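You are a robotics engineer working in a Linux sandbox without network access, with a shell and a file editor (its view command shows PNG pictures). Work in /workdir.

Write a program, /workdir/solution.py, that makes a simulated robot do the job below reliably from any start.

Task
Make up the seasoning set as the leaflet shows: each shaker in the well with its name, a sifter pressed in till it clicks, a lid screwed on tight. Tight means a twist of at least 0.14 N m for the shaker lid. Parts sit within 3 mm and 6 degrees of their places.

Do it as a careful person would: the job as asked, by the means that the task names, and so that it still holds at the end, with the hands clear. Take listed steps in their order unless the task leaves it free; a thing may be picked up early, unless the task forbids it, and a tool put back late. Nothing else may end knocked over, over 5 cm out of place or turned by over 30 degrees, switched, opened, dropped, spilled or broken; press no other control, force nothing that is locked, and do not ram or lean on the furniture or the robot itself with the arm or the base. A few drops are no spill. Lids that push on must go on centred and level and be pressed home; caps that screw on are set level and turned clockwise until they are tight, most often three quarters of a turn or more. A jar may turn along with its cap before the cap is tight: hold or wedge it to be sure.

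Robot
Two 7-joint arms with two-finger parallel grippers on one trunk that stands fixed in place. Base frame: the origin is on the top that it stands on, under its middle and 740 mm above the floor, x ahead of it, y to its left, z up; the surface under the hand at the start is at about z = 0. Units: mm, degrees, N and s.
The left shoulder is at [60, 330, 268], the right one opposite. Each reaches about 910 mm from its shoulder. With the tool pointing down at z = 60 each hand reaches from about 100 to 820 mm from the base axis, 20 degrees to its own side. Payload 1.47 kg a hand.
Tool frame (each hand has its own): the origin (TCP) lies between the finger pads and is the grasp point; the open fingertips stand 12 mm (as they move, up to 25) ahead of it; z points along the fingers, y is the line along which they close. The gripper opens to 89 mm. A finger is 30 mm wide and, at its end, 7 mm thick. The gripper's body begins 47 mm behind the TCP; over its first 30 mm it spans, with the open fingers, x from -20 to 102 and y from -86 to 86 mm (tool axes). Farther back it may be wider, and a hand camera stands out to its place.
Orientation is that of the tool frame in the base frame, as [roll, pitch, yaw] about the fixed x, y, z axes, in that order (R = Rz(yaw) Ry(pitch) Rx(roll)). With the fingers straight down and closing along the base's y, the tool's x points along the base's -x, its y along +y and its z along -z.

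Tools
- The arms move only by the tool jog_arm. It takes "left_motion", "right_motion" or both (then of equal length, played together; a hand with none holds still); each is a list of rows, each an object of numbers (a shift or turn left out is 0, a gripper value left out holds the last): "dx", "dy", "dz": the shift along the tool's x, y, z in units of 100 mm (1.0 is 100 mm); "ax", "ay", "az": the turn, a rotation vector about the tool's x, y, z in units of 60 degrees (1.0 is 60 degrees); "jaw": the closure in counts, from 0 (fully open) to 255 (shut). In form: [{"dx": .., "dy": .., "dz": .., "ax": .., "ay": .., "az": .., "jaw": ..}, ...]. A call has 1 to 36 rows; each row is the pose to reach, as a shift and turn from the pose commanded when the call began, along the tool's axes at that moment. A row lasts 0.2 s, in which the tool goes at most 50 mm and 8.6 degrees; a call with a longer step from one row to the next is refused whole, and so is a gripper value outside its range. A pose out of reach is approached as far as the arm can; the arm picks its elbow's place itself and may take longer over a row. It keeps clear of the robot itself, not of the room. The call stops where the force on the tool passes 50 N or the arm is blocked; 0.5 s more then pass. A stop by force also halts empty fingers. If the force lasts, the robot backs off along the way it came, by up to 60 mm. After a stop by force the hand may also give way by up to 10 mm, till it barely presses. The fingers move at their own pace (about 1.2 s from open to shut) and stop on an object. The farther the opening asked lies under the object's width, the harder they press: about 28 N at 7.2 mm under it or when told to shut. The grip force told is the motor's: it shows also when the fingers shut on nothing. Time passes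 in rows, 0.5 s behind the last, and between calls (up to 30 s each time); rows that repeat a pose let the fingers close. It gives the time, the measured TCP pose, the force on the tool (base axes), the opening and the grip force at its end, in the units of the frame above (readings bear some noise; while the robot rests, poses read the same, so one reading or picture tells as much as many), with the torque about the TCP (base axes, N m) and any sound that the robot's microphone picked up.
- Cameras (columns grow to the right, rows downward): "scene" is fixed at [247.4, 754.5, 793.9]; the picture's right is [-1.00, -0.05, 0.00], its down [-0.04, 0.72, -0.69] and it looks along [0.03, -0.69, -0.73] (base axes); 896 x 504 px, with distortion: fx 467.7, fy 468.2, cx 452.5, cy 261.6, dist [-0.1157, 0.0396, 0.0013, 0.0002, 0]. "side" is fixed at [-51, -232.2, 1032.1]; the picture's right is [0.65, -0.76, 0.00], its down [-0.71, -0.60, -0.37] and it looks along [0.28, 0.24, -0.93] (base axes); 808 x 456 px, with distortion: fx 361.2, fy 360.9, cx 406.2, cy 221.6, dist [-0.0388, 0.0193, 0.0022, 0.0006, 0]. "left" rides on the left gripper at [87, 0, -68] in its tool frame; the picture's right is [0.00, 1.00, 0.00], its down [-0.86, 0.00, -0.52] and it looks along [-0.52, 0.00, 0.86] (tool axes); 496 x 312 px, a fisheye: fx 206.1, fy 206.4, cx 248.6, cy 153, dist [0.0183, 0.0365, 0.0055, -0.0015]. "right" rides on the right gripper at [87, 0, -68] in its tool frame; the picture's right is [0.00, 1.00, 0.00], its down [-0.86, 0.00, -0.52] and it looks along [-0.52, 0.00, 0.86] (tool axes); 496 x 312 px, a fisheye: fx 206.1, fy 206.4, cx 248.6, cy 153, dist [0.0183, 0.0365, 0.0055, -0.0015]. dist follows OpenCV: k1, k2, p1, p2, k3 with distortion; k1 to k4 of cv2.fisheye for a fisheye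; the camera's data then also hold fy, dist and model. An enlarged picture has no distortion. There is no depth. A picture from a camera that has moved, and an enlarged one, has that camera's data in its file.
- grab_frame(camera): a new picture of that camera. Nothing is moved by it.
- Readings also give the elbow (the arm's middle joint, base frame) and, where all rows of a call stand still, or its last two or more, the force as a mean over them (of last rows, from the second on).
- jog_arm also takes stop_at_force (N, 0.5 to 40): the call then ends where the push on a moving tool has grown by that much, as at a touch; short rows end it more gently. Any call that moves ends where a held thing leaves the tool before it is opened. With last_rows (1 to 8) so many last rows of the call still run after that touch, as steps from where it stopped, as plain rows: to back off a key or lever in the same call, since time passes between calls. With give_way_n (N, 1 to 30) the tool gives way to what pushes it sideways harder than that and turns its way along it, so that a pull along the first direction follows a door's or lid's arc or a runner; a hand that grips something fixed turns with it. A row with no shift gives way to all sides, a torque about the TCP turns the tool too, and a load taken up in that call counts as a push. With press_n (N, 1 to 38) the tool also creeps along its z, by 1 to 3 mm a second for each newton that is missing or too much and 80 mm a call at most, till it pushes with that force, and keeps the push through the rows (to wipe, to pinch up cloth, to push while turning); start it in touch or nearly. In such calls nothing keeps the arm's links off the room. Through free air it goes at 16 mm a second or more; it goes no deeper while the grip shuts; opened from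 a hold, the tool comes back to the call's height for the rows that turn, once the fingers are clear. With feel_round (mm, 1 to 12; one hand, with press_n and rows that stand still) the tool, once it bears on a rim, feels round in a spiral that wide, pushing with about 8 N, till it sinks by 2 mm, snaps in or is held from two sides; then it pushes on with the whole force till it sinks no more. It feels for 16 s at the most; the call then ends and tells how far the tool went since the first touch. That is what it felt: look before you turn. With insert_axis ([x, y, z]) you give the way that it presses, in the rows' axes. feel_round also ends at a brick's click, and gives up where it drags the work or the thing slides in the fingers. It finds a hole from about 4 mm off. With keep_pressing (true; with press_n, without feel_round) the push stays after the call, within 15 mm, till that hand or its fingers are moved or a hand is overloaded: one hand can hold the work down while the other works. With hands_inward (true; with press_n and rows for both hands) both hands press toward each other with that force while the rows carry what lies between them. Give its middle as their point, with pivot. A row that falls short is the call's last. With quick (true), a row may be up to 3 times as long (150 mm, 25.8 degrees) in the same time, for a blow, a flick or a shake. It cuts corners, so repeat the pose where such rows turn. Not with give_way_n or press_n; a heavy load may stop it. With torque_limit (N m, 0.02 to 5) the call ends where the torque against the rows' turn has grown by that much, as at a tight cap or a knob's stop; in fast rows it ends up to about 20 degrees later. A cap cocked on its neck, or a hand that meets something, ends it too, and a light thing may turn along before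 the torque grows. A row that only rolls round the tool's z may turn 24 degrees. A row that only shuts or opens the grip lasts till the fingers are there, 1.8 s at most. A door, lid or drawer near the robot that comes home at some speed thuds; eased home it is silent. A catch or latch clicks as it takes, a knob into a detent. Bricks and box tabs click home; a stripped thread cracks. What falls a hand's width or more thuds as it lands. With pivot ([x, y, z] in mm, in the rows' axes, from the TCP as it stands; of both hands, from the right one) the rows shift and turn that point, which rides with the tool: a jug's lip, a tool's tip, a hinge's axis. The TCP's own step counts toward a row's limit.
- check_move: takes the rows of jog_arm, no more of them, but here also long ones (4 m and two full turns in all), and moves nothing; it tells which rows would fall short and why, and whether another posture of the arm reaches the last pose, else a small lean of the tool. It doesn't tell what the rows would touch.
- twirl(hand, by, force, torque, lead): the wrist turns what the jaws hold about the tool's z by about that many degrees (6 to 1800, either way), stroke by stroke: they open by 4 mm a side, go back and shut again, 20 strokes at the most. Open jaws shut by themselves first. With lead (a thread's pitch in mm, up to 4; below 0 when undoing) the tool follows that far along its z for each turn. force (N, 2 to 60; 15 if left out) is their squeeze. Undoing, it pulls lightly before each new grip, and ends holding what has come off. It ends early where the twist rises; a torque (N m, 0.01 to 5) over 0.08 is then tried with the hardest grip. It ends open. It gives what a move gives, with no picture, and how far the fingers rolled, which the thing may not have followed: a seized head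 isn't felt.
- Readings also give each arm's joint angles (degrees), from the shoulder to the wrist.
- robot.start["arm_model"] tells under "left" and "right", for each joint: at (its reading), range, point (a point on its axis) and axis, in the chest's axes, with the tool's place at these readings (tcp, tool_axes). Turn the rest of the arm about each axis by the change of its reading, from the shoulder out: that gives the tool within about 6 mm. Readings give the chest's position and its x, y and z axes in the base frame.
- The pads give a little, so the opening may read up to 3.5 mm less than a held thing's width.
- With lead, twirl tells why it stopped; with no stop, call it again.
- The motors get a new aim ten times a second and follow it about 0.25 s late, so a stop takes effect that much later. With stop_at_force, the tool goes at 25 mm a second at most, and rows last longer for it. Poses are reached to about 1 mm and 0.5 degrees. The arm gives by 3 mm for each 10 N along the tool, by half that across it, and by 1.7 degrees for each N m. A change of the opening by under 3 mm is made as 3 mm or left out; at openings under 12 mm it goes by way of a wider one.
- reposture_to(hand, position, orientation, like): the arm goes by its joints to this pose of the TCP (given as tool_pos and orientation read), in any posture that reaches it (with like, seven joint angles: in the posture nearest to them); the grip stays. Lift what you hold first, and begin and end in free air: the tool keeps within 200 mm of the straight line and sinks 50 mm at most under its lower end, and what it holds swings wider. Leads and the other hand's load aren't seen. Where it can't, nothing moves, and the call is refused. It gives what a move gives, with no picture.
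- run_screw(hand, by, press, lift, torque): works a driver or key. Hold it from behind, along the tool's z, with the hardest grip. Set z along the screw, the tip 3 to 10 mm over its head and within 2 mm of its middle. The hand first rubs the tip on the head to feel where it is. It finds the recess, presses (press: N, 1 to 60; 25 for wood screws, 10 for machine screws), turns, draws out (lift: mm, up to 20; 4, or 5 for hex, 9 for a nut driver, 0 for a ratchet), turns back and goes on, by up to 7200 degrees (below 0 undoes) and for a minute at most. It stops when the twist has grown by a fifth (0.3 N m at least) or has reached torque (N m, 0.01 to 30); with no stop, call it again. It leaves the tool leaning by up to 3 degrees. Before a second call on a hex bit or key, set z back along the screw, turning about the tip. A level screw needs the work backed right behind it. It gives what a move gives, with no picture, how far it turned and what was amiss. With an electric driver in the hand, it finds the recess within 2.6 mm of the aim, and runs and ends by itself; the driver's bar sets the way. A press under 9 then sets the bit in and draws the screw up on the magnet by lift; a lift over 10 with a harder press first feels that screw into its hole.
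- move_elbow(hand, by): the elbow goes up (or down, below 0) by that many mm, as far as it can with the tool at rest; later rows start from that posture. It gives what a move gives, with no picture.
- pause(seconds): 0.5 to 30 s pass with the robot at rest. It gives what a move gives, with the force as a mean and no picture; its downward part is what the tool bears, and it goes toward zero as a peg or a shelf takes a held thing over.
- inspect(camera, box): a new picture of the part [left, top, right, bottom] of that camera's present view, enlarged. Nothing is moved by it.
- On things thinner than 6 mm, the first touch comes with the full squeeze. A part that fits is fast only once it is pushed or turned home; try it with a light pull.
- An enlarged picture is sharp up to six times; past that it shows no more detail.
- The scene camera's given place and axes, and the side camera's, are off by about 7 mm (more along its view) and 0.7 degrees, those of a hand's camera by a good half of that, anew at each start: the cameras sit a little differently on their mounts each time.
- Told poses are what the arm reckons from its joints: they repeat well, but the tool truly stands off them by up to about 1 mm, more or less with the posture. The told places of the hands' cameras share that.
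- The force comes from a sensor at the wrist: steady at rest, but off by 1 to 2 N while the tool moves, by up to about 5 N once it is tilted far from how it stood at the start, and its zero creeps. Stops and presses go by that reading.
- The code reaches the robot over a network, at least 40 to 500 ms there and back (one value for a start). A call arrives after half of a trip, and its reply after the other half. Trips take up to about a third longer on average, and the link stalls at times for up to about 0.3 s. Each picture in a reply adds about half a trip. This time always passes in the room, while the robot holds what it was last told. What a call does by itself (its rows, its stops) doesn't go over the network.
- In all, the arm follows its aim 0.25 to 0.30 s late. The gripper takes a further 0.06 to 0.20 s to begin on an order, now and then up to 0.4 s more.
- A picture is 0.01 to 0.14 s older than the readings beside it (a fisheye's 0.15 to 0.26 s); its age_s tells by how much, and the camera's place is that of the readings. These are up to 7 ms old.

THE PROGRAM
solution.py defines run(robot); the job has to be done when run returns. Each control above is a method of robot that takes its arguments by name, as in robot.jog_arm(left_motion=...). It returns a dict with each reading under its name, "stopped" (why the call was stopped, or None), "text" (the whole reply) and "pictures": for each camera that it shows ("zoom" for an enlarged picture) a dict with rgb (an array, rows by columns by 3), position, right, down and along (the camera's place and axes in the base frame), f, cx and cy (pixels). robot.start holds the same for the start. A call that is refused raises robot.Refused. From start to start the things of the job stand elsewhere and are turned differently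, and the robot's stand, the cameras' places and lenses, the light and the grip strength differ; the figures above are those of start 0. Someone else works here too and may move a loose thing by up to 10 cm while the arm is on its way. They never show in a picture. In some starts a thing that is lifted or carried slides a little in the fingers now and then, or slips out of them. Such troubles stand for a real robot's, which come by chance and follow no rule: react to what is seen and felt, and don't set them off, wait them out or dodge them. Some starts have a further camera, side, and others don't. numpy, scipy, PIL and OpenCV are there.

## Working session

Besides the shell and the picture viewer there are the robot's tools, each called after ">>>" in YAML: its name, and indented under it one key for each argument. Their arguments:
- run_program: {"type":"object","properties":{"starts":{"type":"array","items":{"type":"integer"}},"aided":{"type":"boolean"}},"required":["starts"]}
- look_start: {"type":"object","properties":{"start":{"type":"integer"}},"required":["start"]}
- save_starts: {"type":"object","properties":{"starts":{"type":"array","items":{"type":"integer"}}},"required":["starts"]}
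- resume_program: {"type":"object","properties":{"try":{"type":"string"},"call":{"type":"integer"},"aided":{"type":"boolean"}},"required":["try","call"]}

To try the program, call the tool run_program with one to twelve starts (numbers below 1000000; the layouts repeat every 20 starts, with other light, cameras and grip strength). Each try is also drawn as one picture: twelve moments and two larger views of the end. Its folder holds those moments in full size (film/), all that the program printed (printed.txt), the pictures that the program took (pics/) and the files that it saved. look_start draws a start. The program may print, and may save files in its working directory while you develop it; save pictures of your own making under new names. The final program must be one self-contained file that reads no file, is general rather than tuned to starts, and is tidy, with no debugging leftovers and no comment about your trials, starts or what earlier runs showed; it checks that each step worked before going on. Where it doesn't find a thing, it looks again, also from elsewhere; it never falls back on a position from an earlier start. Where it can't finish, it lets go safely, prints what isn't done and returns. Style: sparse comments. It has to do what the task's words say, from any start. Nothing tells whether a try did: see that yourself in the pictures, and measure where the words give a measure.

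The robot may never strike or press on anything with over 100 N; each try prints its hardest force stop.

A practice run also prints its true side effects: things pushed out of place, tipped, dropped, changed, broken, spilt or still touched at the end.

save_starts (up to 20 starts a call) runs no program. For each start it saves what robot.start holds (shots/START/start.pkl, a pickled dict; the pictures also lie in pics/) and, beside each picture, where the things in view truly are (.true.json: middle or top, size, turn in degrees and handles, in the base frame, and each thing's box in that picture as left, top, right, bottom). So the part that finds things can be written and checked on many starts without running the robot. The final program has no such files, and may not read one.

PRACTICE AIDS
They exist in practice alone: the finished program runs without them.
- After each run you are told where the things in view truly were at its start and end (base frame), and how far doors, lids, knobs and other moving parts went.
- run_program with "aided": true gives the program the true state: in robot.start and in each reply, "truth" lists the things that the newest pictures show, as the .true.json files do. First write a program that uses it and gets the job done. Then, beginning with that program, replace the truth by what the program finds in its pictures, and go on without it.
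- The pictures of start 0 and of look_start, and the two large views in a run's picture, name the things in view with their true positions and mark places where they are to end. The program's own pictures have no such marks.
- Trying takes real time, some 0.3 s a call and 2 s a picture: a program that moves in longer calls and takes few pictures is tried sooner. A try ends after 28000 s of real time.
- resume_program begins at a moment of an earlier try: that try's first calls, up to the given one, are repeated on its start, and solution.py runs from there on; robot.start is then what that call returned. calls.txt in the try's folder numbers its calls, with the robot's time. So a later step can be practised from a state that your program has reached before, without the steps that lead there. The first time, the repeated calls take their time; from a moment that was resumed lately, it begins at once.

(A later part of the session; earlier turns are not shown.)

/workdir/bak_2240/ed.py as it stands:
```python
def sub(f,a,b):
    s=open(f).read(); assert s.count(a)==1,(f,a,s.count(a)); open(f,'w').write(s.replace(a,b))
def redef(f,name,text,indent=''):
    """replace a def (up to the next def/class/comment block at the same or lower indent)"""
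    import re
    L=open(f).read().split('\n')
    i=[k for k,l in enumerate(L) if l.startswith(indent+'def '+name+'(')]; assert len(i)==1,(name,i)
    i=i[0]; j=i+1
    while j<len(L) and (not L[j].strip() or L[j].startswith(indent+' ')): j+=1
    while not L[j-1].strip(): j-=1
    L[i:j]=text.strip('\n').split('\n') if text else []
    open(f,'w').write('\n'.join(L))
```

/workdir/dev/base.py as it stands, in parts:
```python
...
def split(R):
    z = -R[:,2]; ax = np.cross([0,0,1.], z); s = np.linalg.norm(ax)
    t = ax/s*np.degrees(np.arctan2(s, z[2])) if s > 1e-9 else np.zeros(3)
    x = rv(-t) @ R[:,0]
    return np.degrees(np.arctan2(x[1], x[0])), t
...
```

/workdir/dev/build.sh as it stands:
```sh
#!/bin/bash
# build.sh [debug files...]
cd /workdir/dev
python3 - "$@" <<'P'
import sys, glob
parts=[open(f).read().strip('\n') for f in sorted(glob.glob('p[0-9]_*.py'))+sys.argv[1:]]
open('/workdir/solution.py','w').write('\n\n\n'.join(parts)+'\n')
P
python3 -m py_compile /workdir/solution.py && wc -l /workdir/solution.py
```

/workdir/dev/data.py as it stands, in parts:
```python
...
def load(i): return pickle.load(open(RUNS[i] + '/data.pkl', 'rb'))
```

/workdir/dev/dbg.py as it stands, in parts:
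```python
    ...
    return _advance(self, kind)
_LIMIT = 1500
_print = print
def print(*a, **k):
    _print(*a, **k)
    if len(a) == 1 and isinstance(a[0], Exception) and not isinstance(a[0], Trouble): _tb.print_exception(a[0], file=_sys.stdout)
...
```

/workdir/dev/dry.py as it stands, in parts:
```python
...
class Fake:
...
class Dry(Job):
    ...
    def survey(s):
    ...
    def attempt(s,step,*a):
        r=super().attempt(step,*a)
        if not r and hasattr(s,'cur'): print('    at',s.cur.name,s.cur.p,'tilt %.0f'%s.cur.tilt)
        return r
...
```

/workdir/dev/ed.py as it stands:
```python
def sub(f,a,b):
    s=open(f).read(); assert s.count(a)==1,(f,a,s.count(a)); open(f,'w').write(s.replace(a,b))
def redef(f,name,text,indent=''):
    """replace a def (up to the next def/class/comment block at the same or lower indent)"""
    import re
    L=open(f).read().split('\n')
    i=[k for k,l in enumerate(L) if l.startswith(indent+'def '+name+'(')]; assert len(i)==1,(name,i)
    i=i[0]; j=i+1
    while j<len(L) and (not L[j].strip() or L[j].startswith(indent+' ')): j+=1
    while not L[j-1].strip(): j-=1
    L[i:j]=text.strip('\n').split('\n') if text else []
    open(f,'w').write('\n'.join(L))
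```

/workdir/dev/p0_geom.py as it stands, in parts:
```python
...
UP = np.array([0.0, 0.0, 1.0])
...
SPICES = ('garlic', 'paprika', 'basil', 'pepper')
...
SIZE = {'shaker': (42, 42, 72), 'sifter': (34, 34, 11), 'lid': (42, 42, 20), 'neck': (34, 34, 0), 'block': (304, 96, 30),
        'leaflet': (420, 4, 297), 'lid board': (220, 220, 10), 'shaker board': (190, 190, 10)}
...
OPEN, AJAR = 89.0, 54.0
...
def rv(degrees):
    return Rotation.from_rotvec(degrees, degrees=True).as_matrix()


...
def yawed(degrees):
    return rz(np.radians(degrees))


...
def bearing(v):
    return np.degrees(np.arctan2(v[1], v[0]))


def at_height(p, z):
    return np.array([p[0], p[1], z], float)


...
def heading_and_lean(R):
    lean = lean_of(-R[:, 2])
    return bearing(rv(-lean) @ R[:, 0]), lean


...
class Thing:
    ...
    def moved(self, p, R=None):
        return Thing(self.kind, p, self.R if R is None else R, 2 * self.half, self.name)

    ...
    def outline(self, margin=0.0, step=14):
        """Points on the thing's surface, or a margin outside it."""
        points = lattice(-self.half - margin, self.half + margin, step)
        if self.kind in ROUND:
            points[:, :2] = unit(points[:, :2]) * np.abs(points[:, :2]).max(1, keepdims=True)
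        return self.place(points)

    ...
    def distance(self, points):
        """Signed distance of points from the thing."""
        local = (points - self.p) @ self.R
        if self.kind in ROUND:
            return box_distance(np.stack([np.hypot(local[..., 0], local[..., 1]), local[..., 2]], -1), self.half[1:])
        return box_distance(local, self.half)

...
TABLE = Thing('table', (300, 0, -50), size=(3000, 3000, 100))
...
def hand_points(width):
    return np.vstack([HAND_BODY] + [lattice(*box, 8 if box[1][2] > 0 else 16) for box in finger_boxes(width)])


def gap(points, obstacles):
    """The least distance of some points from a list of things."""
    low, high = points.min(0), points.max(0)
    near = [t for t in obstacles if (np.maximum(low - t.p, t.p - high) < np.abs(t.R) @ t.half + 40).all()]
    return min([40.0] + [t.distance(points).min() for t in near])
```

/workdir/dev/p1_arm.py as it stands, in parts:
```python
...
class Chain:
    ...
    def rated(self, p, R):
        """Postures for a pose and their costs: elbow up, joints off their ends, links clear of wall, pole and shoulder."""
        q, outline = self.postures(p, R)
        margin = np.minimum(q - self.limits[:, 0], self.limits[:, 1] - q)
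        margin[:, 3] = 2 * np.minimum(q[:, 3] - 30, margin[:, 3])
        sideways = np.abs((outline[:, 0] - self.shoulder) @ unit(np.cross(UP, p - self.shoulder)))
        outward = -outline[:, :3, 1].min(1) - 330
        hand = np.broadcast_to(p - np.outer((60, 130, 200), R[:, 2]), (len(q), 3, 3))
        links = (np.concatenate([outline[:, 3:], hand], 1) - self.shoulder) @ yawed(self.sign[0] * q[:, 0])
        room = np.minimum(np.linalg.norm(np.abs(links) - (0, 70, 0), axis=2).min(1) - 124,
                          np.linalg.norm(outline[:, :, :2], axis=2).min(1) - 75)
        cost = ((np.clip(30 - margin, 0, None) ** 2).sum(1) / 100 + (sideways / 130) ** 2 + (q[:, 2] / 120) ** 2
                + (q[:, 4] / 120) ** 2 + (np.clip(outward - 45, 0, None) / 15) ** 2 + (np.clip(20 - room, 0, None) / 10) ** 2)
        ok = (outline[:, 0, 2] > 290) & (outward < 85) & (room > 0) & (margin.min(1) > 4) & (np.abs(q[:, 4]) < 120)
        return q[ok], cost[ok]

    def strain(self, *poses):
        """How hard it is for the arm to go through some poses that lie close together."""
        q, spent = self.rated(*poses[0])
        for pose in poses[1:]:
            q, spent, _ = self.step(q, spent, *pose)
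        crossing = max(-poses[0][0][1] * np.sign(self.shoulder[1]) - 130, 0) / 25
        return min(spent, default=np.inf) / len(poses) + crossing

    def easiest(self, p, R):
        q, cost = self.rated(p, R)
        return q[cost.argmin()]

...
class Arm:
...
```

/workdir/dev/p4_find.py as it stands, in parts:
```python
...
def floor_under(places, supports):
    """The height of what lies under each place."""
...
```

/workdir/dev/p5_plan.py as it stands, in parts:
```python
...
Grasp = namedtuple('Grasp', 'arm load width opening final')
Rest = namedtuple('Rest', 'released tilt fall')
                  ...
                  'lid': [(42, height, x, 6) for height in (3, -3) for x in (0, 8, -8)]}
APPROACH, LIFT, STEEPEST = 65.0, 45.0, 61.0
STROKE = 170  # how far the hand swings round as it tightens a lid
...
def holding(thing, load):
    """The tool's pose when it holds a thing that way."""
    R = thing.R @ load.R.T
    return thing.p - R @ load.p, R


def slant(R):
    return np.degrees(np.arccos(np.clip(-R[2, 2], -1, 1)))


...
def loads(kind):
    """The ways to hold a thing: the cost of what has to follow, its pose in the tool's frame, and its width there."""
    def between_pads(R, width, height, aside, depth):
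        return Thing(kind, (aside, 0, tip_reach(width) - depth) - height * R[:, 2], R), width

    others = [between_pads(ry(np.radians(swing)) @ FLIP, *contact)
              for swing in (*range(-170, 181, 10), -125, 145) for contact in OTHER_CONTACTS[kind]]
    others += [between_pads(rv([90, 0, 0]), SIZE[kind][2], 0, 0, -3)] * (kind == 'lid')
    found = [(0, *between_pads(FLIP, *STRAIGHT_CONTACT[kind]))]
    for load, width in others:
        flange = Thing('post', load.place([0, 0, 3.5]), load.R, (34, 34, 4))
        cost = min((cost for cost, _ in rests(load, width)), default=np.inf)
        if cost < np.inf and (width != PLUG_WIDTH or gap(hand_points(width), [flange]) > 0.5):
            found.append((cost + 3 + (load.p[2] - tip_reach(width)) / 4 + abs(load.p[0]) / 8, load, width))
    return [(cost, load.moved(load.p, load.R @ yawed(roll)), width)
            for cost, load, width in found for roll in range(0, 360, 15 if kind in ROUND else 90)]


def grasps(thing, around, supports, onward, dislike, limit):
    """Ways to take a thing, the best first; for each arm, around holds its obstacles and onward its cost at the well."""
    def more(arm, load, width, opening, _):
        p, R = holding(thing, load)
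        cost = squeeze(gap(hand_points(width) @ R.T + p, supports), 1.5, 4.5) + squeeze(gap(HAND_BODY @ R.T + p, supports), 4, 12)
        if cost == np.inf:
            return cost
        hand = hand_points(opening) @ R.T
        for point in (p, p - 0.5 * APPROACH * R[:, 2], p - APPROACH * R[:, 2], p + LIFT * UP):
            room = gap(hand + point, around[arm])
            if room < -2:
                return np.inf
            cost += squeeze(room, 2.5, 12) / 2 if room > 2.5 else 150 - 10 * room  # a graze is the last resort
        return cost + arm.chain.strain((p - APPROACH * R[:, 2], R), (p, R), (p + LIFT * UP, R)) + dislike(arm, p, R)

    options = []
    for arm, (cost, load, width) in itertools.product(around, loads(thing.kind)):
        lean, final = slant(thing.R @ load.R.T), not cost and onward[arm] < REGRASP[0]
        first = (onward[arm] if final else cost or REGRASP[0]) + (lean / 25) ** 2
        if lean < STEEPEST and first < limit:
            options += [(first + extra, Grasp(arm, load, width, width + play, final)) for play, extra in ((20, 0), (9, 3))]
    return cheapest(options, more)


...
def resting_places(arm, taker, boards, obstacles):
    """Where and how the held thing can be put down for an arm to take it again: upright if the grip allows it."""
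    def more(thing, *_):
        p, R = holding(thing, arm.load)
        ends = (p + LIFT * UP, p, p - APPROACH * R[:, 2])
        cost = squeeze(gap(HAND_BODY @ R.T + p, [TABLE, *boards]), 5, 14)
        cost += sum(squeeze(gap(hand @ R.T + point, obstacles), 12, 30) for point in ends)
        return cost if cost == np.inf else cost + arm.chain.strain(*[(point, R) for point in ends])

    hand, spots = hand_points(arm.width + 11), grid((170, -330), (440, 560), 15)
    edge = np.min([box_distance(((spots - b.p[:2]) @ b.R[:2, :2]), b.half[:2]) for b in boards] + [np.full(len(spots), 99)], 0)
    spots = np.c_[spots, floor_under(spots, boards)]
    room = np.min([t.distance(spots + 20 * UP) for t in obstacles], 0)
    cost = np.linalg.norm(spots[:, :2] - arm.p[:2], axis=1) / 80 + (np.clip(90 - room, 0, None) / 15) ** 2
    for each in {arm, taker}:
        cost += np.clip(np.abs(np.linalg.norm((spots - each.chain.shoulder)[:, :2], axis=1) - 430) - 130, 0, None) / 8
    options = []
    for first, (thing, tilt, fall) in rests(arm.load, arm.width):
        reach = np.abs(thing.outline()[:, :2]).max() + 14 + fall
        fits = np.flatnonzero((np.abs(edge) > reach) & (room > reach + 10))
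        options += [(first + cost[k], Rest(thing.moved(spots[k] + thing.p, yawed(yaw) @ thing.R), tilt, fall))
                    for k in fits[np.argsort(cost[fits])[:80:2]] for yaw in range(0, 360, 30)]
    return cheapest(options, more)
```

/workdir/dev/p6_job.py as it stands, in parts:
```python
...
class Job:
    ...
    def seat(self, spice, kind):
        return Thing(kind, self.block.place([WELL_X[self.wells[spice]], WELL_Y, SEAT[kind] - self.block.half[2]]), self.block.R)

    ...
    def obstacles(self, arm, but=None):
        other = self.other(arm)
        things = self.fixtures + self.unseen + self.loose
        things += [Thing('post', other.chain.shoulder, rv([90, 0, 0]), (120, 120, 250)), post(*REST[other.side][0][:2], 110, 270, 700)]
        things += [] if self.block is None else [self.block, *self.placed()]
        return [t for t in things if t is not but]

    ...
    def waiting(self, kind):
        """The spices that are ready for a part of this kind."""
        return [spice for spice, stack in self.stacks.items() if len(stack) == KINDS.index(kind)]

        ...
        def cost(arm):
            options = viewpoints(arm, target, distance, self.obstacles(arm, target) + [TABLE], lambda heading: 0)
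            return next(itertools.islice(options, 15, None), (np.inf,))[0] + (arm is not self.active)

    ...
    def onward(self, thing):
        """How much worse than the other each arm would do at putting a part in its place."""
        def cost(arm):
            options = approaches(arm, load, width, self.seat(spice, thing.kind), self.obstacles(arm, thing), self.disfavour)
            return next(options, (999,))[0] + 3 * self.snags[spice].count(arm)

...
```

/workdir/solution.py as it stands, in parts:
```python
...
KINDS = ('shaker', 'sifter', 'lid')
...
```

```bash
cd /workdir/dev; cat > t_11.py <<'E'
import sys; A=sys.argv[1:]; sys.argv=sys.argv[:1]
exec(open('dry.py').read().split("if __name__")[0])
f=Fake(int(A[0])); j=Dry(f,np.random.default_rng(int(A[0])) if '-r' in A else None)
ex=Dry.examine
def examine(s,arm,part):
    if part.tilt>45:
        print(part.name,part.p,'axis',bearing(part.R[:,2]).round())
        for c,g in itertools.islice(s.grasps(part,s.onward(part)),5):
            p,R=holding(part,g.load); print('    %.1f'%c,g.arm.side,p,'h%.0f s%.0f'%(heading_and_lean(R)[0],slant(R)),'swing %.0f'%slant(g.load.R),g.arm.chain.easiest(p,R))
    return ex(s,arm,part)
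Dry.examine=examine
rp=resting_places
def resting_places(*a):
    for k,(c,r) in enumerate(rp(*a)):
        if k%10==0: print('      rest',k,'%.1f'%c,r.released.p,r.tilt,bearing(r.released.R[:,2]).round())
        yield c,r
tr=Arm.travel
def travel(s,p,R,*a,**k):
    try: tr(s,p,R,*a,**k)
    except Trouble as e: print('  FAIL',s.side,'from',s.p,'h%.0f'%heading_and_lean(s.R)[0],s.joints,'to',np.array(p,float),'h%.0f s%.0f'%(heading_and_lean(R)[0],slant(R))); raise
Arm.travel=travel
j.survey()
for _ in range(30):
    if j.waiting('shaker'): j.attempt(j.advance,'shaker')
print(j.notes)
E
(timeout 300 python3 t_11.py 15 > b.txt &) ; timeout 300 python3 t_11.py 11; cat b.txt
```

```text
paprika [247. 532.  21.] axis -154.0
    28.0 left [243. 530.  32.] h-154 s20 swing 70 [ 13. -13. -49. 167. 108.  -7.  60.]
    29.0 left [242. 529.  37.] h-154 s20 swing 70 [ -56.   -4.  -23.  169.  -97.  -14. -134.]
    31.0 left [243. 530.  32.] h-154 s20 swing 70 [ 13. -13. -49. 167. 108.  -7.  60.]
    32.0 left [242. 529.  37.] h-154 s20 swing 70 [ -56.   -4.  -23.  169.  -97.  -14. -134.]
    65.3 left [247. 532.  33.] h26 s0 swing 90 [-49. -11.   2. 168.   1.  23. -22.]
  FAIL left from [247. 556. 137.] h90 [-54. -28.   3. 159.   2.  49.  38.] to [223. 521.  93.] h-154 s20
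  FAIL left from [247. 556. 137.] h90 [-54. -28.   3. 159.   2.  49.  38.] to [222. 520.  98.] h-154 s20
  FAIL left from [247. 556. 137.] h90 [-54. -28.   3. 159.   2.  49.  38.] to [223. 521.  93.] h-154 s20
  FAIL left from [247. 556. 137.] h90 [-54. -28.   3. 159.   2.  49.  38.] to [222. 520.  98.] h-154 s20
      rest 0 65.5 [260. 555.  21.] 90 -120.0
paprika [260. 555.  21.] axis -120.0
    26.8 left [258. 552.  32.] h-120 s20 swing 70 [ -57.   -4.   -6.  164. -105.   -1.  -78.]
    28.1 left [257. 550.  37.] h-120 s20 swing 70 [-69.  -6.   5. 166. -98.  -2. -86.]
    29.4 left [253. 543.  32.] h-120 s20 swing 70 [ -50.   -6.  -13.  166. -106.    0.  -78.]
    29.8 left [258. 552.  32.] h-120 s20 swing 70 [ -57.   -4.   -6.  164. -105.   -1.  -78.]
    30.5 left [252. 541.  37.] h-120 s20 swing 70 [ -79.   -8.   15.  167. -101.   -3.  -82.]
  FAIL left from [260. 579. 137.] h90 [-58. -22.   7. 155.   3.  47.  36.] to [247. 532.  93.] h-120 s20
  FAIL left from [260. 579. 137.] h90 [-58. -22.   7. 155.   3.  47.  36.] to [246. 531.  98.] h-120 s20
  FAIL left from [260. 579. 137.] h90 [-58. -22.   7. 155.   3.  47.  36.] to [242. 524.  93.] h-120 s20
  FAIL left from [260. 579. 137.] h90 [-58. -22.   7. 155.   3.  47.  36.] to [247. 532.  93.] h-120 s20
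  FAIL left from [260. 579. 137.] h90 [-58. -22.   7. 155.   3.  47.  36.] to [246. 531.  98.] h-120 s20
      rest 0 65.1 [260. 555.  21.] 90 -0.0
paprika [260. 555.  21.] axis -0.0
    24.7 left [264. 555.  32.] h-0 s20 swing 70 [-30.   4. -11. 149. -18.  44. -26.]
    24.8 left [268. 555.  35.] h-0 s30 swing 60 [-38.  10.   2. 141. -21.  56. -20.]
    25.3 left [266. 555.  31.] h-0 s30 swing 60 [-37.  10.   0. 142. -21.  55. -20.]
    25.9 left [266. 555.  37.] h-0 s20 swing 70 [-31.   3.  -9. 149. -18.  45. -26.]
    26.4 left [273. 555.  32.] h180 s50 swing 40 [  8.  33. -39. 126.  -6.  71. 150.]
      rest 0 25.8 [260. 555.  37.] 0 -150.0
['l paprika@[247. 532.] t90>[260. 555.] t90', 'l paprika@[260. 555.] t90>[260. 555.] t90', 'l paprika@[260. 555.] t90>[260. 555.] t0']
pepper [249. 528.  21.] axis 97.0
    24.7 left [249. 532.  32.] h97 s20 swing 70 [-32.  -1. -23. 155.  19.  42.  26.]
    24.9 left [248. 536.  35.] h97 s30 swing 60 [-60.   6.   0. 147.  22.  54.  20.]
    25.4 left [248. 534.  31.] h97 s30 swing 60 [-62.   6.   3. 148.  22.  53.  20.]
    25.9 left [248. 534.  37.] h97 s20 swing 70 [-51.  -2.  -4. 155.  19.  44.  26.]
    26.5 left [247. 541.  32.] h-83 s50 swing 40 [-110.   30.   44.  133.    6.   69. -150.]
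      rest 0 26.1 [260. 555.  37.] 0 -150.0
garlic [429. 268.  21.] axis -55.0
    65.1 left [429. 268.  33.] h-55 s0 swing 90 [ 13.   5.  -3. 149.   1.  26. -46.]
    65.1 left [429. 268.  33.] h125 s0 swing 90 [ 13.   5.  -3. 149.   1.  26. 134.]
    65.4 left [428. 270.  32.] h125 s10 swing 100 [ -1.   4.  10. 154.  23.  17. 112.]
    65.4 left [428. 270.  32.] h-55 s10 swing 100 [ -1.   4.  10. 154.  23.  17. -68.]
    65.5 left [430. 266.  32.] h125 s10 swing 80 [ 17.   9.  -4. 142. -10.  37. 146.]
      rest 0 65.9 [410. 300.  21.] 90 -120.0
garlic [410. 300.  21.] axis -120.0
    25.0 left [408. 297.  32.] h-120 s20 swing 70 [ 31.   2. -22. 155. -50.  24. -64.]
    26.6 left [407. 295.  37.] h-120 s20 swing 70 [-42.   1.  53. 155. -50.  26. -64.]
    27.0 left [403. 288.  32.] h-120 s20 swing 70 [ -2.   1.  13. 156. -50.  25. -62.]
    27.7 left [400. 282.  34.] h60 s40 swing 50 [ 21.   6.   5. 153. -70.  44. 148.]
    28.0 left [408. 297.  32.] h-120 s20 swing 70 [ 31.   2. -22. 155. -50.  24. -64.]
      rest 0 26.3 [395. 330.  37.] 0 -120.0
['l pepper@[249. 528.] t90>[260. 555.] t0', 'l garlic@[429. 268.] t90>[410. 300.] t90', 'l garlic@[410. 300.] t90>[395. 330.] t0']
```

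```bash
cd /workdir/dev; python3 - <<'E'
exec(open('ed.py').read())
sub('p1_arm.py','''        margin[:, 3] = 2 * np.minimum(q[:, 3] - 30, margin[:, 3])
''','''        margin[:, 3] = 2 * np.minimum(q[:, 3] - 30, margin[:, 3])
        margin[:, 5] = np.minimum(q[:, 5] - 3, margin[:, 5])
''')
sub('p1_arm.py','(q[:, 4] / 120) ** 2 + (np.clip(outward','(q[:, 4] / 80) ** 2 + (np.clip(outward')
sub('p1_arm.py','elbow up, joints off their ends, links clear','elbow and wrist bent, joints off their ends, links clear')
E
(timeout 560 python3 -u dry.py 11 1 7 8 19 0 > a.txt 2>&1 &); timeout 560 python3 -u dry.py -r 20 21 22 23 25 28 > b.txt 2>&1; cat a.txt b.txt | sed 's/BAD.*//' | cut -c1-600
```

```text
11 hops 239 cpu 52 parts 0 left | regrasps 5 l paprika@[247. 532.] t90>[260. 555.] t90; l paprika@[260. 555.] t90>[260. 555.] t0; r lid@[ 398. -334.] t22>[ 395. -285.] t0; r lid@[ 274. -336.] t20>[ 365. -285.] t0; r lid@[ 183. -321.] t0>[ 350. -255.] t0 
1 hops 223 cpu 63 parts 0 left | regrasps 2 l basil@[397. 396.] t90>[440. 465.] t0; r sifter@[  42. -217.] t0>[245. -90.] t0 
      1 x the right arm finds no way to [-101. -255.  176.]
      1 x     at sifter [ 275. -165.   16.] tilt 0
7 hops 226 cpu 67 parts 0 left | regrasps 4 l garlic@[314. 575.] t90>[305. 555.] t0; r sifter@[  53. -179.] t0>[ 275. -120.] t0; r lid@[ 244. -282.] t25>[ 350. -240.] t0; r lid@[ 172. -271.] t21>[ 290. -120.] t0  
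8 hops 262 cpu 60 parts 0 left | regrasps 4 l garlic@[322. 554.] t0>[395. -30.] t0; l paprika@[241. 522.] t0>[395. -30.] t0; r lid@[ 184. -236.] t20>[ 290. -135.] t0; r lid@[  85. -215.] t0>[215. -60.] t0 
19 hops 277 cpu 58 parts 0 left | regrasps 5 l paprika@[227. 555.] t0>[305.  90.] t0; l pepper@[167. 501.] t0>[245. 525.] t0; l garlic@[357. 506.] t90>[320. 150.] t0; l sifter@[266.   1.] t42>[215. -45.] t0; r lid@[  75. -215.] t0>[185. -45.] t0 
20 hops 259 cpu 59 parts 0 left | regrasps 5 r basil@[447. 426.] t90>[320. 405.] t90; l basil@[320. 405.] t90>[350. 420.] t0; r sifter@[236.  79.] t180>[ 380. -225.] t0; r lid@[459. -78.] t90>[ 395. -210.] t0; r lid@[ 262. -268.] t90>[ 350. -210.] t0  
21 hops 262 cpu 56 parts 0 left | regrasps 5 l basil@[397. 396.] t90>[440. 465.] t0; l sifter@[145. -14.] t180>[ 305. -150.] t0; l sifter@[315.   5.] t180>[350. -90.] t0; r lid@[259. -86.] t90>[290. -90.] t0; r lid@[402.  33.] t90>[ 260. -105.] t0  
22 hops 222 cpu 39 parts 0 left | regrasps 4 l garlic@[408.  82.] t90>[440.  -0.] t90; l garlic@[440.  -0.] t90>[365. 345.] t0; r sifter@[ 299. -128.] t180>[ 320. -180.] t0; r lid@[362. -80.] t90>[ 320. -180.] t0 
23 hops 234 cpu 29 parts 0 left | regrasps 4 l pepper@[255. 356.] t0>[335. 450.] t0; l basil@[374. 315.] t90>[380. 330.] t90; l basil@[380. 330.] t90>[365. 345.] t0; r lid@[ 479. -262.] t90>[ 350. -270.] t0 
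25 hops 304 cpu 77 parts 3 left | regrasps 1 r sifter@[403. -49.] t180>[ 395. -315.] t0  
      40 x there is no pose for it
      40 x     at garlic [242. 244.  21.] tilt 90
      1 x not done: the garlic shaker
      1 x not done: the garlic sifter
      1 x not done: the garlic lid
28 hops 255 cpu 48 parts 0 left | regrasps 3 l garlic@[322. 554.] t0>[395. -30.] t0; l paprika@[241. 522.] t0>[395. -30.] t0; r lid@[  85. -215.] t0>[215. -60.] t0  
```

```bash
cd /workdir/dev; python3 - <<'E'
exec(open('ed.py').read())
sub('p5_plan.py','''    others += [between_pads(rv([90, 0, 0]), SIZE[kind][2], 0, 0, -3)] * (kind == 'lid')
''','''    if kind in ENDWISE_DEPTH:
        others += [between_pads(rv([roll, 0, 0]), SIZE[kind][2], 0, 0, ENDWISE_DEPTH[kind]) for roll in (90, -90)]
''')
sub('p5_plan.py','APPROACH, LIFT, STEEPEST =',"ENDWISE_DEPTH = {'shaker': 12, 'lid': -3}\nAPPROACH, LIFT, STEEPEST =")
sub('p5_plan.py','Grasp(arm, load, width, width + play, final)','Grasp(arm, load, width, min(width + play, OPEN), final)')
E
cat > t_drop.py <<'E'
# where can a dropped part not be taken? t_drop.py layout n
import sys; A=sys.argv[1:]; sys.argv=sys.argv[:1]
exec(open('dry.py').read().split("if __name__")[0])
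for n in map(int,A[1:]):
  f=Fake(n); j=Dry(f,None); j.survey(); rng=np.random.default_rng(n); keep=list(j.loose); res=collections.Counter()
  for trial in range(int(A[0])):
    k=rng.integers(3); kind=KINDS[k]; order=rng.permutation(4); m=rng.integers(4); spice=SPICES[order[m]]
    j.stacks={SPICES[s]:list(KINDS[:k+(i<m)]) for i,s in enumerate(order)}; j.loose=[t for t in keep if KINDS.index(t.kind)>k]
    tilt=rng.choice({'shaker':[0,90,90,90],'sifter':[0,180],'lid':[0,90,180]}[kind]); R=yawed(rng.uniform(0,360))@rv([0,tilt,0])
    for _ in range(500):
        t=Thing(kind,at_height(j.seat(spice,kind).p+rng.normal(0,60,3),0),R,name=spice if kind=='shaker' else kind); o=t.outline(step=7)
        fl=floor_under(o[:,:2],j.boards+[j.block]); t.p[2]=fl.max()-o[:,2].min()+0.2
        if np.ptp(fl)==0 and gap(t.outline(step=7),j.obstacles(j.left))>0.1 and min(b.distance(t.outline(step=7)).min() for b in j.boards)>0: break
    else: continue
    j.loose.append(t); c,g=next(j.grasps(t,j.onward(t)),(np.inf,None)); res[kind,'none' if c==np.inf else 'graze' if c>150 else 'ok']+=1
    if c>150: print(n,kind,t.p,'tilt',tilt,'axis %.0f'%bearing(R[:,2]),'local',(t.p-j.block.p)@j.block.R,'cost %.0f'%c,[len(j.stacks[s]) for s in SPICES],flush=True)
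  print(n,dict(res))
E
(timeout 560 python3 -u t_drop.py 40 0 5 8 > a.txt 2>&1 &); timeout 560 python3 -u t_drop.py 40 1 12 17 > b.txt 2>&1; cat a.txt b.txt
```

```text
0 lid [292.  84.  51.] tilt 90 axis -99 local [ -4. -15.  36.] cost 196 [2, 2, 2, 3]
0 {('lid', 'ok'): 16, ('shaker', 'ok'): 12, ('sifter', 'ok'): 11, ('lid', 'graze'): 1}
5 lid [526. 311.  10.] tilt 180 axis -99 local [-126.  198.   -5.] cost 740 [2, 2, 3, 3]
5 {('lid', 'ok'): 13, ('shaker', 'ok'): 11, ('sifter', 'ok'): 15, ('lid', 'graze'): 1}
0 hops 244 cpu 77 parts 0 left | regrasps 4 l basil@[447. 426.] t90>[440. 510.] t90; l basil@[440. 510.] t90>[440. 510.] t0; r sifter@[ 126. -240.] t0>[170. -45.] t0; r lid@[ 220. -321.] t20>[ 365. -285.] t0 BAD [('right', array([ 365., -283.,   50.]), 46)]
      4 x the right arm finds no way to [156. 180.  74.]
      4 x     at basil [447. 426.  21.] tilt 90
1 sifter [473. 223.   6.] tilt 0 axis 0 local [-94. 202.  -9.] cost 539 [1, 2, 1, 2]
1 {('sifter', 'ok'): 13, ('shaker', 'ok'): 11, ('lid', 'ok'): 15, ('sifter', 'graze'): 1}
12 {('sifter', 'ok'): 9, ('lid', 'ok'): 21, ('shaker', 'ok'): 10}
17 shaker [109. 241.  21.] tilt 90 axis -117 local [ -51. -146.    6.] cost 199 [0, 0, 0, 0]
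17 lid [153. 315.  10.] tilt 180 axis -13 local [-125. -102.   -5.] cost inf [2, 2, 3, 2]
17 lid [180. 301.  10.] tilt 0 axis 0 local [-111.  -75.   -5.] cost inf [2, 3, 3, 3]
17 lid [236. 113.  51.] tilt 90 axis -65 local [ 77. -19.  36.] cost 197 [2, 3, 3, 2]
17 lid [169. 308.  21.] tilt 90 axis 132 local [-118.  -86.    6.] cost 215 [2, 2, 2, 2]
17 {('lid', 'ok'): 7, ('sifter', 'ok'): 19, ('shaker', 'ok'): 9, ('shaker', 'graze'): 1, ('lid', 'none'): 2, ('lid', 'graze'): 2}
```

```bash
cd /workdir/dev; pgrep -fa "dry.py|t_drop"; timeout 400 python3 -u t_v.py 0 -v | cut -c1-220 | grep -B8 -A22 -m1 FAIL
```

```text
7189 timeout 560 python3 -u t_drop.py 40 0 5 8
look right [274. 267. 162.] h-60 s0 [ 79.  36. -12.  78.   8.  67. 126.]
fetch right [262. 288. 133.] h1 s0 [73. 41. -2. 74.  2. 65. 70.]
insert right [259. -31. 113.] h-5 s0 [ 60. -10.  -3. 149.  -1.  41.  62.]
park right [ 440. -300.  300.] h20 s0 [  3. -19.   2. 124.   1.  75. -16.]
look left [447. 402. 137.] h-90 s0 [  8.  -7. -19. 141.  -3.  46. -98.]
look left [423. 426. 137.] h-180 s0 [-70. -18.  55. 144.  20.  48. 150.]
park left [330. 560. 300.] h30 s0 [ -1. -29. -31. 128. -15.  78.   4.]
fetch right [391. 382.  62.] h38 s60 [  63.   57.    9.   74. -109.   31.  120.]
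  FAIL put_down right from [436. 417.  74.] h38 [  50.   71.   33.   57. -114.   38.  100.] to [156. 165.  74.] h0 s60 [ 51.  54.  62. 112. -93. 107. 150.]
  FAIL put_down right from [436. 417.  74.] h38 [  50.   71.   33.   57. -114.   38.  100.] to [156. 180.  74.] h0 s60 [ 50.  60.  66. 108. -97. 112. 148.]
  FAIL put_down right from [436. 417.  74.] h38 [  50.   71.   33.   57. -114.   38.  100.] to [156. 165.  74.] h0 s60 [ 51.  54.  62. 112. -93. 107. 150.]
  FAIL put_down right from [436. 417.  74.] h38 [  50.   71.   33.   57. -114.   38.  100.] to [156. 180.  74.] h0 s60 [ 50.  60.  66. 108. -97. 112. 148.]
the right arm finds no way to [156. 180.  74.]
    at basil [447. 426.  21.] tilt 90
  FAIL put_down right from [436. 417.  74.] h38 [  50.   71.   33.   57. -114.   38.  100.] to [156. 165.  74.] h0 s60 [ 51.  54.  62. 112. -93. 107. 150.]
  FAIL put_down right from [436. 417.  74.] h38 [  50.   71.   33.   57. -114.   38.  100.] to [156. 180.  74.] h0 s60 [ 50.  60.  66. 108. -97. 112. 148.]
  FAIL put_down right from [436. 417.  74.] h38 [  50.   71.   33.   57. -114.   38.  100.] to [156. 165.  74.] h0 s60 [ 51.  54.  62. 112. -93. 107. 150.]
  FAIL put_down right from [436. 417.  74.] h38 [  50.   71.   33.   57. -114.   38.  100.] to [156. 180.  74.] h0 s60 [ 50.  60.  66. 108. -97. 112. 148.]
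the right arm finds no way to [156. 180.  74.]
    at basil [447. 426.  21.] tilt 90
  FAIL put_down right from [436. 417.  74.] h38 [  50.   71.   33.   57. -114.   38.  100.] to [156. 165.  74.] h0 s60 [ 51.  54.  62. 112. -93. 107. 150.]
  FAIL put_down right from [436. 417.  74.] h38 [  50.   71.   33.   57. -114.   38.  100.] to [156. 180.  74.] h0 s60 [ 50.  60.  66. 108. -97. 112. 148.]
  FAIL put_down right from [436. 417.  74.] h38 [  50.   71.   33.   57. -114.   38.  100.] to [156. 165.  74.] h0 s60 [ 51.  54.  62. 112. -93. 107. 150.]
  FAIL put_down right from [436. 417.  74.] h38 [  50.   71.   33.   57. -114.   38.  100.] to [156. 180.  74.] h0 s60 [ 50.  60.  66. 108. -97. 112. 148.]
the right arm finds no way to [156. 180.  74.]
    at basil [447. 426.  21.] tilt 90
  FAIL put_down right from [436. 417.  74.] h38 [  50.   71.   33.   57. -114.   38.  100.] to [156. 165.  74.] h0 s60 [ 51.  54.  62. 112. -93. 107. 150.]
  FAIL put_down right from [436. 417.  74.] h38 [  50.   71.   33.   57. -114.   38.  100.] to [156. 180.  74.] h0 s60 [ 50.  60.  66. 108. -97. 112. 148.]
  FAIL put_down right from [436. 417.  74.] h38 [  50.   71.   33.   57. -114.   38.  100.] to [156. 165.  74.] h0 s60 [ 51.  54.  62. 112. -93. 107. 150.]
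  FAIL put_down right from [436. 417.  74.] h38 [  50.   71.   33.   57. -114.   38.  100.] to [156. 180.  74.] h0 s60 [ 50.  60.  66. 108. -97. 112. 148.]
the right arm finds no way to [156. 180.  74.]
```

```bash
cd /workdir/dev; python3 - <<'E'
exec(open('ed.py').read())
sub('p5_plan.py','''        options += [(first + cost[k], Rest(thing.moved(spots[k] + thing.p, yawed(yaw) @ thing.R), tilt, fall))
                    for k in fits[np.argsort(cost[fits])[:80:2]] for yaw in range(0, 360, 30)]
''','''        ranks = np.unique((len(fits) * np.linspace(0, 0.95, 50) ** 3).astype(int))[:len(fits)]
        options += [(first + cost[k], Rest(thing.moved(spots[k] + thing.p, yawed(yaw) @ thing.R), tilt, fall))
                    for k in fits[np.argsort(cost[fits])[ranks]] for yaw in range(0, 360, 30)]
''')
E
timeout 400 python3 -u t_v.py 0 -v | cut -c1-320 | grep -A8  -E "fetch right .*s60|^\[" | head -30; cat a.txt | tr -d '\0' | tail -12
```

```text
fetch right [391. 382.  62.] h38 s60 [  63.   57.    9.   74. -109.   31.  120.]
  FAIL put_down right from [436. 417.  74.] h38 [  50.   71.   33.   57. -114.   38.  100.] to [156. 165.  74.] h0 s60 [ 51.  54.  62. 112. -93. 107. 150.]
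  FAIL put_down right from [436. 417.  74.] h38 [  50.   71.   33.   57. -114.   38.  100.] to [156. 180.  74.] h0 s60 [ 50.  60.  66. 108. -97. 112. 148.]
  FAIL put_down right from [436. 417.  74.] h38 [  50.   71.   33.   57. -114.   38.  100.] to [156. 150.  74.] h0 s60 [  43.   67.   75.  115. -103.  121.  150.]
  FAIL put_down right from [436. 417.  74.] h38 [  50.   71.   33.   57. -114.   38.  100.] to [156. 165.  74.] h0 s60 [ 51.  54.  62. 112. -93. 107. 150.]
the right arm finds no way to [156. 165.  74.]
    at basil [447. 426.  21.] tilt 90
  FAIL put_down right from [436. 417.  74.] h38 [  50.   71.   33.   57. -114.   38.  100.] to [156. 165.  74.] h0 s60 [ 51.  54.  62. 112. -93. 107. 150.]
  FAIL put_down right from [436. 417.  74.] h38 [  50.   71.   33.   57. -114.   38.  100.] to [156. 180.  74.] h0 s60 [ 50.  60.  66. 108. -97. 112. 148.]
--
['l basil@[447. 426.] t90>[440. 510.] t90', 'l basil@[440. 510.] t90>[440. 510.] t0', 'r sifter@[ 126. -240.] t0>[170. -45.] t0', 'r lid@[ 220. -321.] t20>[ 365. -285.] t0'] [('right', array([ 365., -283.,   50.]), 46)]
0 lid [292.  84.  51.] tilt 90 axis -99 local [ -4. -15.  36.] cost 196 [2, 2, 2, 3]
0 {('lid', 'ok'): 16, ('shaker', 'ok'): 12, ('sifter', 'ok'): 11, ('lid', 'graze'): 1}
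5 lid [526. 311.  10.] tilt 180 axis -99 local [-126.  198.   -5.] cost 740 [2, 2, 3, 3]
5 {('lid', 'ok'): 13, ('shaker', 'ok'): 11, ('sifter', 'ok'): 15, ('lid', 'graze'): 1}
8 sifter [203. 125.  36.] tilt 0 axis 0 local [ 76. -20.  21.] cost 154 [2, 2, 2, 1]
8 {('lid', 'ok'): 12, ('sifter', 'ok'): 16, ('shaker', 'ok'): 11, ('sifter', 'graze'): 1}
0 hops 244 cpu 77 parts 0 left | regrasps 4 l basil@[447. 426.] t90>[440. 510.] t90; l basil@[440. 510.] t90>[440. 510.] t0; r sifter@[ 126. -240.] t0>[170. -45.] t0; r lid@[ 220. -321.] t20>[ 365. -285.] t0 BAD [('right', array([ 365., -283.,   50.]), 46)]
      4 x the right arm finds no way to [156. 180.  74.]
      4 x     at basil [447. 426.  21.] tilt 90
```

```bash
cd /workdir/dev; cat > t_0.py <<'E'
import sys; A=sys.argv[1:]; sys.argv=sys.argv[:1]
exec(open('dry.py').read().split("if __name__")[0])
f=Fake(0); j=Dry(f,None); j.survey()
part=[t for t in j.loose if t.name=='basil'][0]; print(part.p,bearing(part.R[:,2]),j.unseen[0].p,j.unseen[0].distance(part.outline()).min())
seen=set()
for c,g in itertools.islice(j.grasps(part,j.onward(part)),60):
    p,R=holding(part,g.load); key=(g.arm.side,round(slant(R)))
    if key in seen: continue
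    seen.add(key); print('    %.1f'%c,g.arm.side,p,'h%.0f s%.0f'%(heading_and_lean(R)[0],slant(R)),'swing %.0f'%slant(g.load.R),g.width,g.arm.chain.easiest(p,R))
for cost,load,width in loads('shaker'):
    p,R=holding(part,load)
    if slant(R)<25 and load.p[2]>0: print('%.0f'%cost,width,p,'h%.0f s%.0f'%(heading_and_lean(R)[0],slant(R)),[(t.name,round(gap(hand_points(min(89,width+9))@R.T+p,[t]))) for t in j.obstacles(j.left,part) if gap(hand_points(width+9)@R.T+p,[t])<12])
E
python3 t_0.py | head -50; grep -E "leaflet|basil" /workdir/runs/021_start200/printed.txt | head
```

```text
[447. 426.  21.] 38.0 [535. 199. 132.] 5.956261872584226
    217.5 left [439. 420.  35.] h38 s35 swing 125 42 [ -89.   17.   74.  154. -118.   30.  130.]
    218.6 left [440. 421.  35.] h38 s30 swing 120 42 [ -92.   20.   75.  153. -108.   28.  118.]
    234.0 left [445. 424.  37.] h38 s10 swing 100 42 [-91.  22.  72. 147. -59.  28.  70.]
    234.0 left [443. 422.  37.] h38 s20 swing 110 42 [-95.  25.  76. 150. -87.  28.  94.]
    237.1 left [447. 426.  38.] h38 s0 swing 90 42 [-14.   8.  -0. 144.   0.  28.  24.]
66 42 [452. 430.  32.] h38 s20 [('leaflet', -2)]
67 42 [450. 429.  37.] h38 s20 [('leaflet', -1)]
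65 42 [444. 424.  32.] h38 s20 [('leaflet', -1)]
67 42 [443. 422.  37.] h38 s20 [('leaflet', -1)]
66 42 [453. 431.  32.] h38 s10 [('leaflet', -1)]
67 42 [453. 430.  37.] h38 s10 [('leaflet', -2)]
65 42 [445. 425.  32.] h38 s10 [('leaflet', -2)]
66 42 [445. 424.  37.] h38 s10 [('leaflet', -1)]
66 42 [455. 432.  33.] h38 s0 [('leaflet', -2)]
68 42 [455. 432.  38.] h38 s0 [('leaflet', -2)]
65 42 [447. 426.  33.] h38 s0 [('leaflet', -2)]
66 42 [447. 426.  38.] h38 s0 [('leaflet', -2)]
67 42 [456. 433.  32.] h38 s10 [('leaflet', -2)]
68 42 [457. 434.  37.] h38 s10 [('leaflet', -2)]
65 42 [449. 427.  32.] h38 s10 [('leaflet', -2)]
66 42 [449. 428.  37.] h38 s10 [('leaflet', -2)]
26 42 [458. 435.  32.] h38 s20 [('leaflet', -2)]
27 42 [459. 436.  37.] h38 s20 [('leaflet', -2)]
24 42 [450. 428.  32.] h38 s20 [('leaflet', -2)]
25 42 [451. 430.  37.] h38 s20 [('leaflet', -2)]
67 42 [458. 435.  32.] h-142 s20 [('leaflet', -2)]
69 42 [459. 436.  37.] h-142 s20 [('leaflet', -2)]
65 42 [450. 428.  32.] h-142 s20 [('leaflet', -2)]
67 42 [451. 430.  37.] h-142 s20 [('leaflet', -2)]
67 42 [456. 433.  32.] h-142 s10 [('leaflet', -2)]
68 42 [457. 434.  37.] h-142 s10 [('leaflet', -2)]
65 42 [449. 427.  32.] h-142 s10 [('leaflet', -2)]
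66 42 [449. 428.  37.] h-142 s10 [('leaflet', -2)]
66 42 [455. 432.  33.] h-142 s0 [('leaflet', -2)]
68 42 [455. 432.  38.] h-142 s0 [('leaflet', -2)]
65 42 [447. 426.  33.] h-142 s0 [('leaflet', -2)]
66 42 [447. 426.  38.] h-142 s0 [('leaflet', -2)]
66 42 [453. 431.  32.] h-142 s10 [('leaflet', -1)]
67 42 [453. 430.  37.] h-142 s10 [('leaflet', -2)]
65 42 [445. 425.  32.] h-142 s10 [('leaflet', -2)]
66 42 [445. 424.  37.] h-142 s10 [('leaflet', -1)]
66 42 [452. 430.  32.] h-142 s20 [('leaflet', -2)]
67 42 [450. 429.  37.] h-142 s20 [('leaflet', -1)]
65 42 [444. 424.  32.] h-142 s20 [('leaflet', -1)]
67 42 [443. 422.  37.] h-142 s20 [('leaflet', -1)]
65 72 [447. 426.  27.] h-52 s0 [('leaflet', -1)]
65 72 [447. 426.  27.] h128 s0 []
#113 t121 cpu46.5 survey: {'garlic': 0, 'paprika': 1, 'basil': 2, 'pepper': 3} [-0.3 -0.4 -6.8 -0.1 -0.1  0.1] [ 0.5 -2.4  1.4  0.1 -0.3  0.1]
  leaflet [536.1 198.4 132.3] tilt 27.0 yaw -90.2 s0.92 m0.34
#355 t486 cpu1.1 examine: left basil [447.3 425.3  21.6] tilt 90.1 yaw 164.3 s0.94 m0.75 | truth basil shaker d=[ 0.3 -0.7  0.6] tilt 90 yaw 38.0
#371 t511 cpu0.2 put_down: basil [440.3 509.8  21. ] tilt 90.0 yaw -150.0 s0.00 m0.00 slant 20
#378 t519 cpu1.0 examine: left basil [440.8 509.8  21.9] tilt 89.9 yaw 82.3 s0.94 m0.74 | truth basil shaker d=[-0.2 -0.2  0.9] tilt 90 yaw 30.0
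#396 t548 cpu0.9 put_down: basil [439.9 510.4  36. ] tilt 0.0 yaw -90.0 s0.00 m0.00 slant 68
#406 t560 cpu0.8 examine: left basil [439.9 509.4  36. ] tilt 0.0 yaw -0.1 s0.00 m0.87 | truth basil shaker d=[-0.1 -0.6  0. ] tilt 0 yaw 90.0
#422 t582 cpu0.3 gauge_load: load [ 0.  -0.5 21.8] lean [-0.1  0.1] | truth basil shaker d=[-0.  -0.3  0. ] tilt 0 yaw -95.0
#423 t582 cpu0.1 gauge_seat: basil [315.9  39.1  46. ] head 175
   felt down to [316.4  39.2  45.5] short of goal [0.4 0.  2.6] F [-1.4, 0.3, 0.7]  | truth basil shaker d=[ 0.4 -0.8 -0.5] tilt 0 yaw -95.0
```

```bash
cd /workdir/dev; cat >> t_0.py <<'E'
print('----')
for cost,load,width in loads('shaker'):
    p,R=holding(part,load)
    if slant(R)<25 and width==72:
        print(p,'h%.0f'%heading_and_lean(R)[0],gap(hand_points(width)@R.T+p,j.boards+[TABLE]),[[(t.name,round(gap(hand_points(81)@R.T+p+h*UP,[t]))) for t in j.obstacles(j.left,part) if gap(hand_points(81)@R.T+p+h*UP,[t])<12] for h in (0,32,65)],j.left.chain.strain((p+65*UP,R),(p,R),(p+45*UP,R)))
E
python3 t_0.py | sed -n '/----/,$p'
```

```text
----
[447. 426.  27.] h-52 0.7065315363173852 [[('leaflet', -1)], [('leaflet', 0)], [('leaflet', 8)]] 0.26383818852812346
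[447. 426.  27.] h128 0.7065315363173852 [[], [], []] 0.2638381885281323
```

```bash
cd /workdir/dev; python3 - <<'E'
exec(open('ed.py').read())
sub('p5_plan.py','''    if kind in ENDWISE_DEPTH:
        others += [between_pads(rv([roll, 0, 0]), SIZE[kind][2], 0, 0, ENDWISE_DEPTH[kind]) for roll in (90, -90)]
''','''    others += [between_pads(rv([roll, 0, 0]), SIZE[kind][2], 0, 0, depth) for roll in (90, -90) for depth in ENDWISE_DEPTHS[kind]]
''')
sub('p5_plan.py',"ENDWISE_DEPTH = {'shaker': 12, 'lid': -3}","ENDWISE_DEPTHS = {'shaker': (12, 7), 'sifter': (), 'lid': (-3,)}")
sub('dbg.py','_LIMIT = 1500','_LIMIT = 2600')
E
python3 t_0.py | head -4; ./build.sh dbg.py
```

```text
[447. 426.  21.] 38.0 [535. 199. 132.] 5.956261872584226
    68.1 left [447. 426.  32.] h128 s0 swing 90 72 [-14.   9.  -0. 144.   0.  27. 114.]
    217.5 left [439. 420.  35.] h38 s35 swing 125 42 [ -89.   17.   74.  154. -118.   30.  130.]
    218.6 left [440. 421.  35.] h38 s30 swing 120 42 [ -92.   20.   75.  153. -108.   28.  118.]
1770 /workdir/solution.py
```

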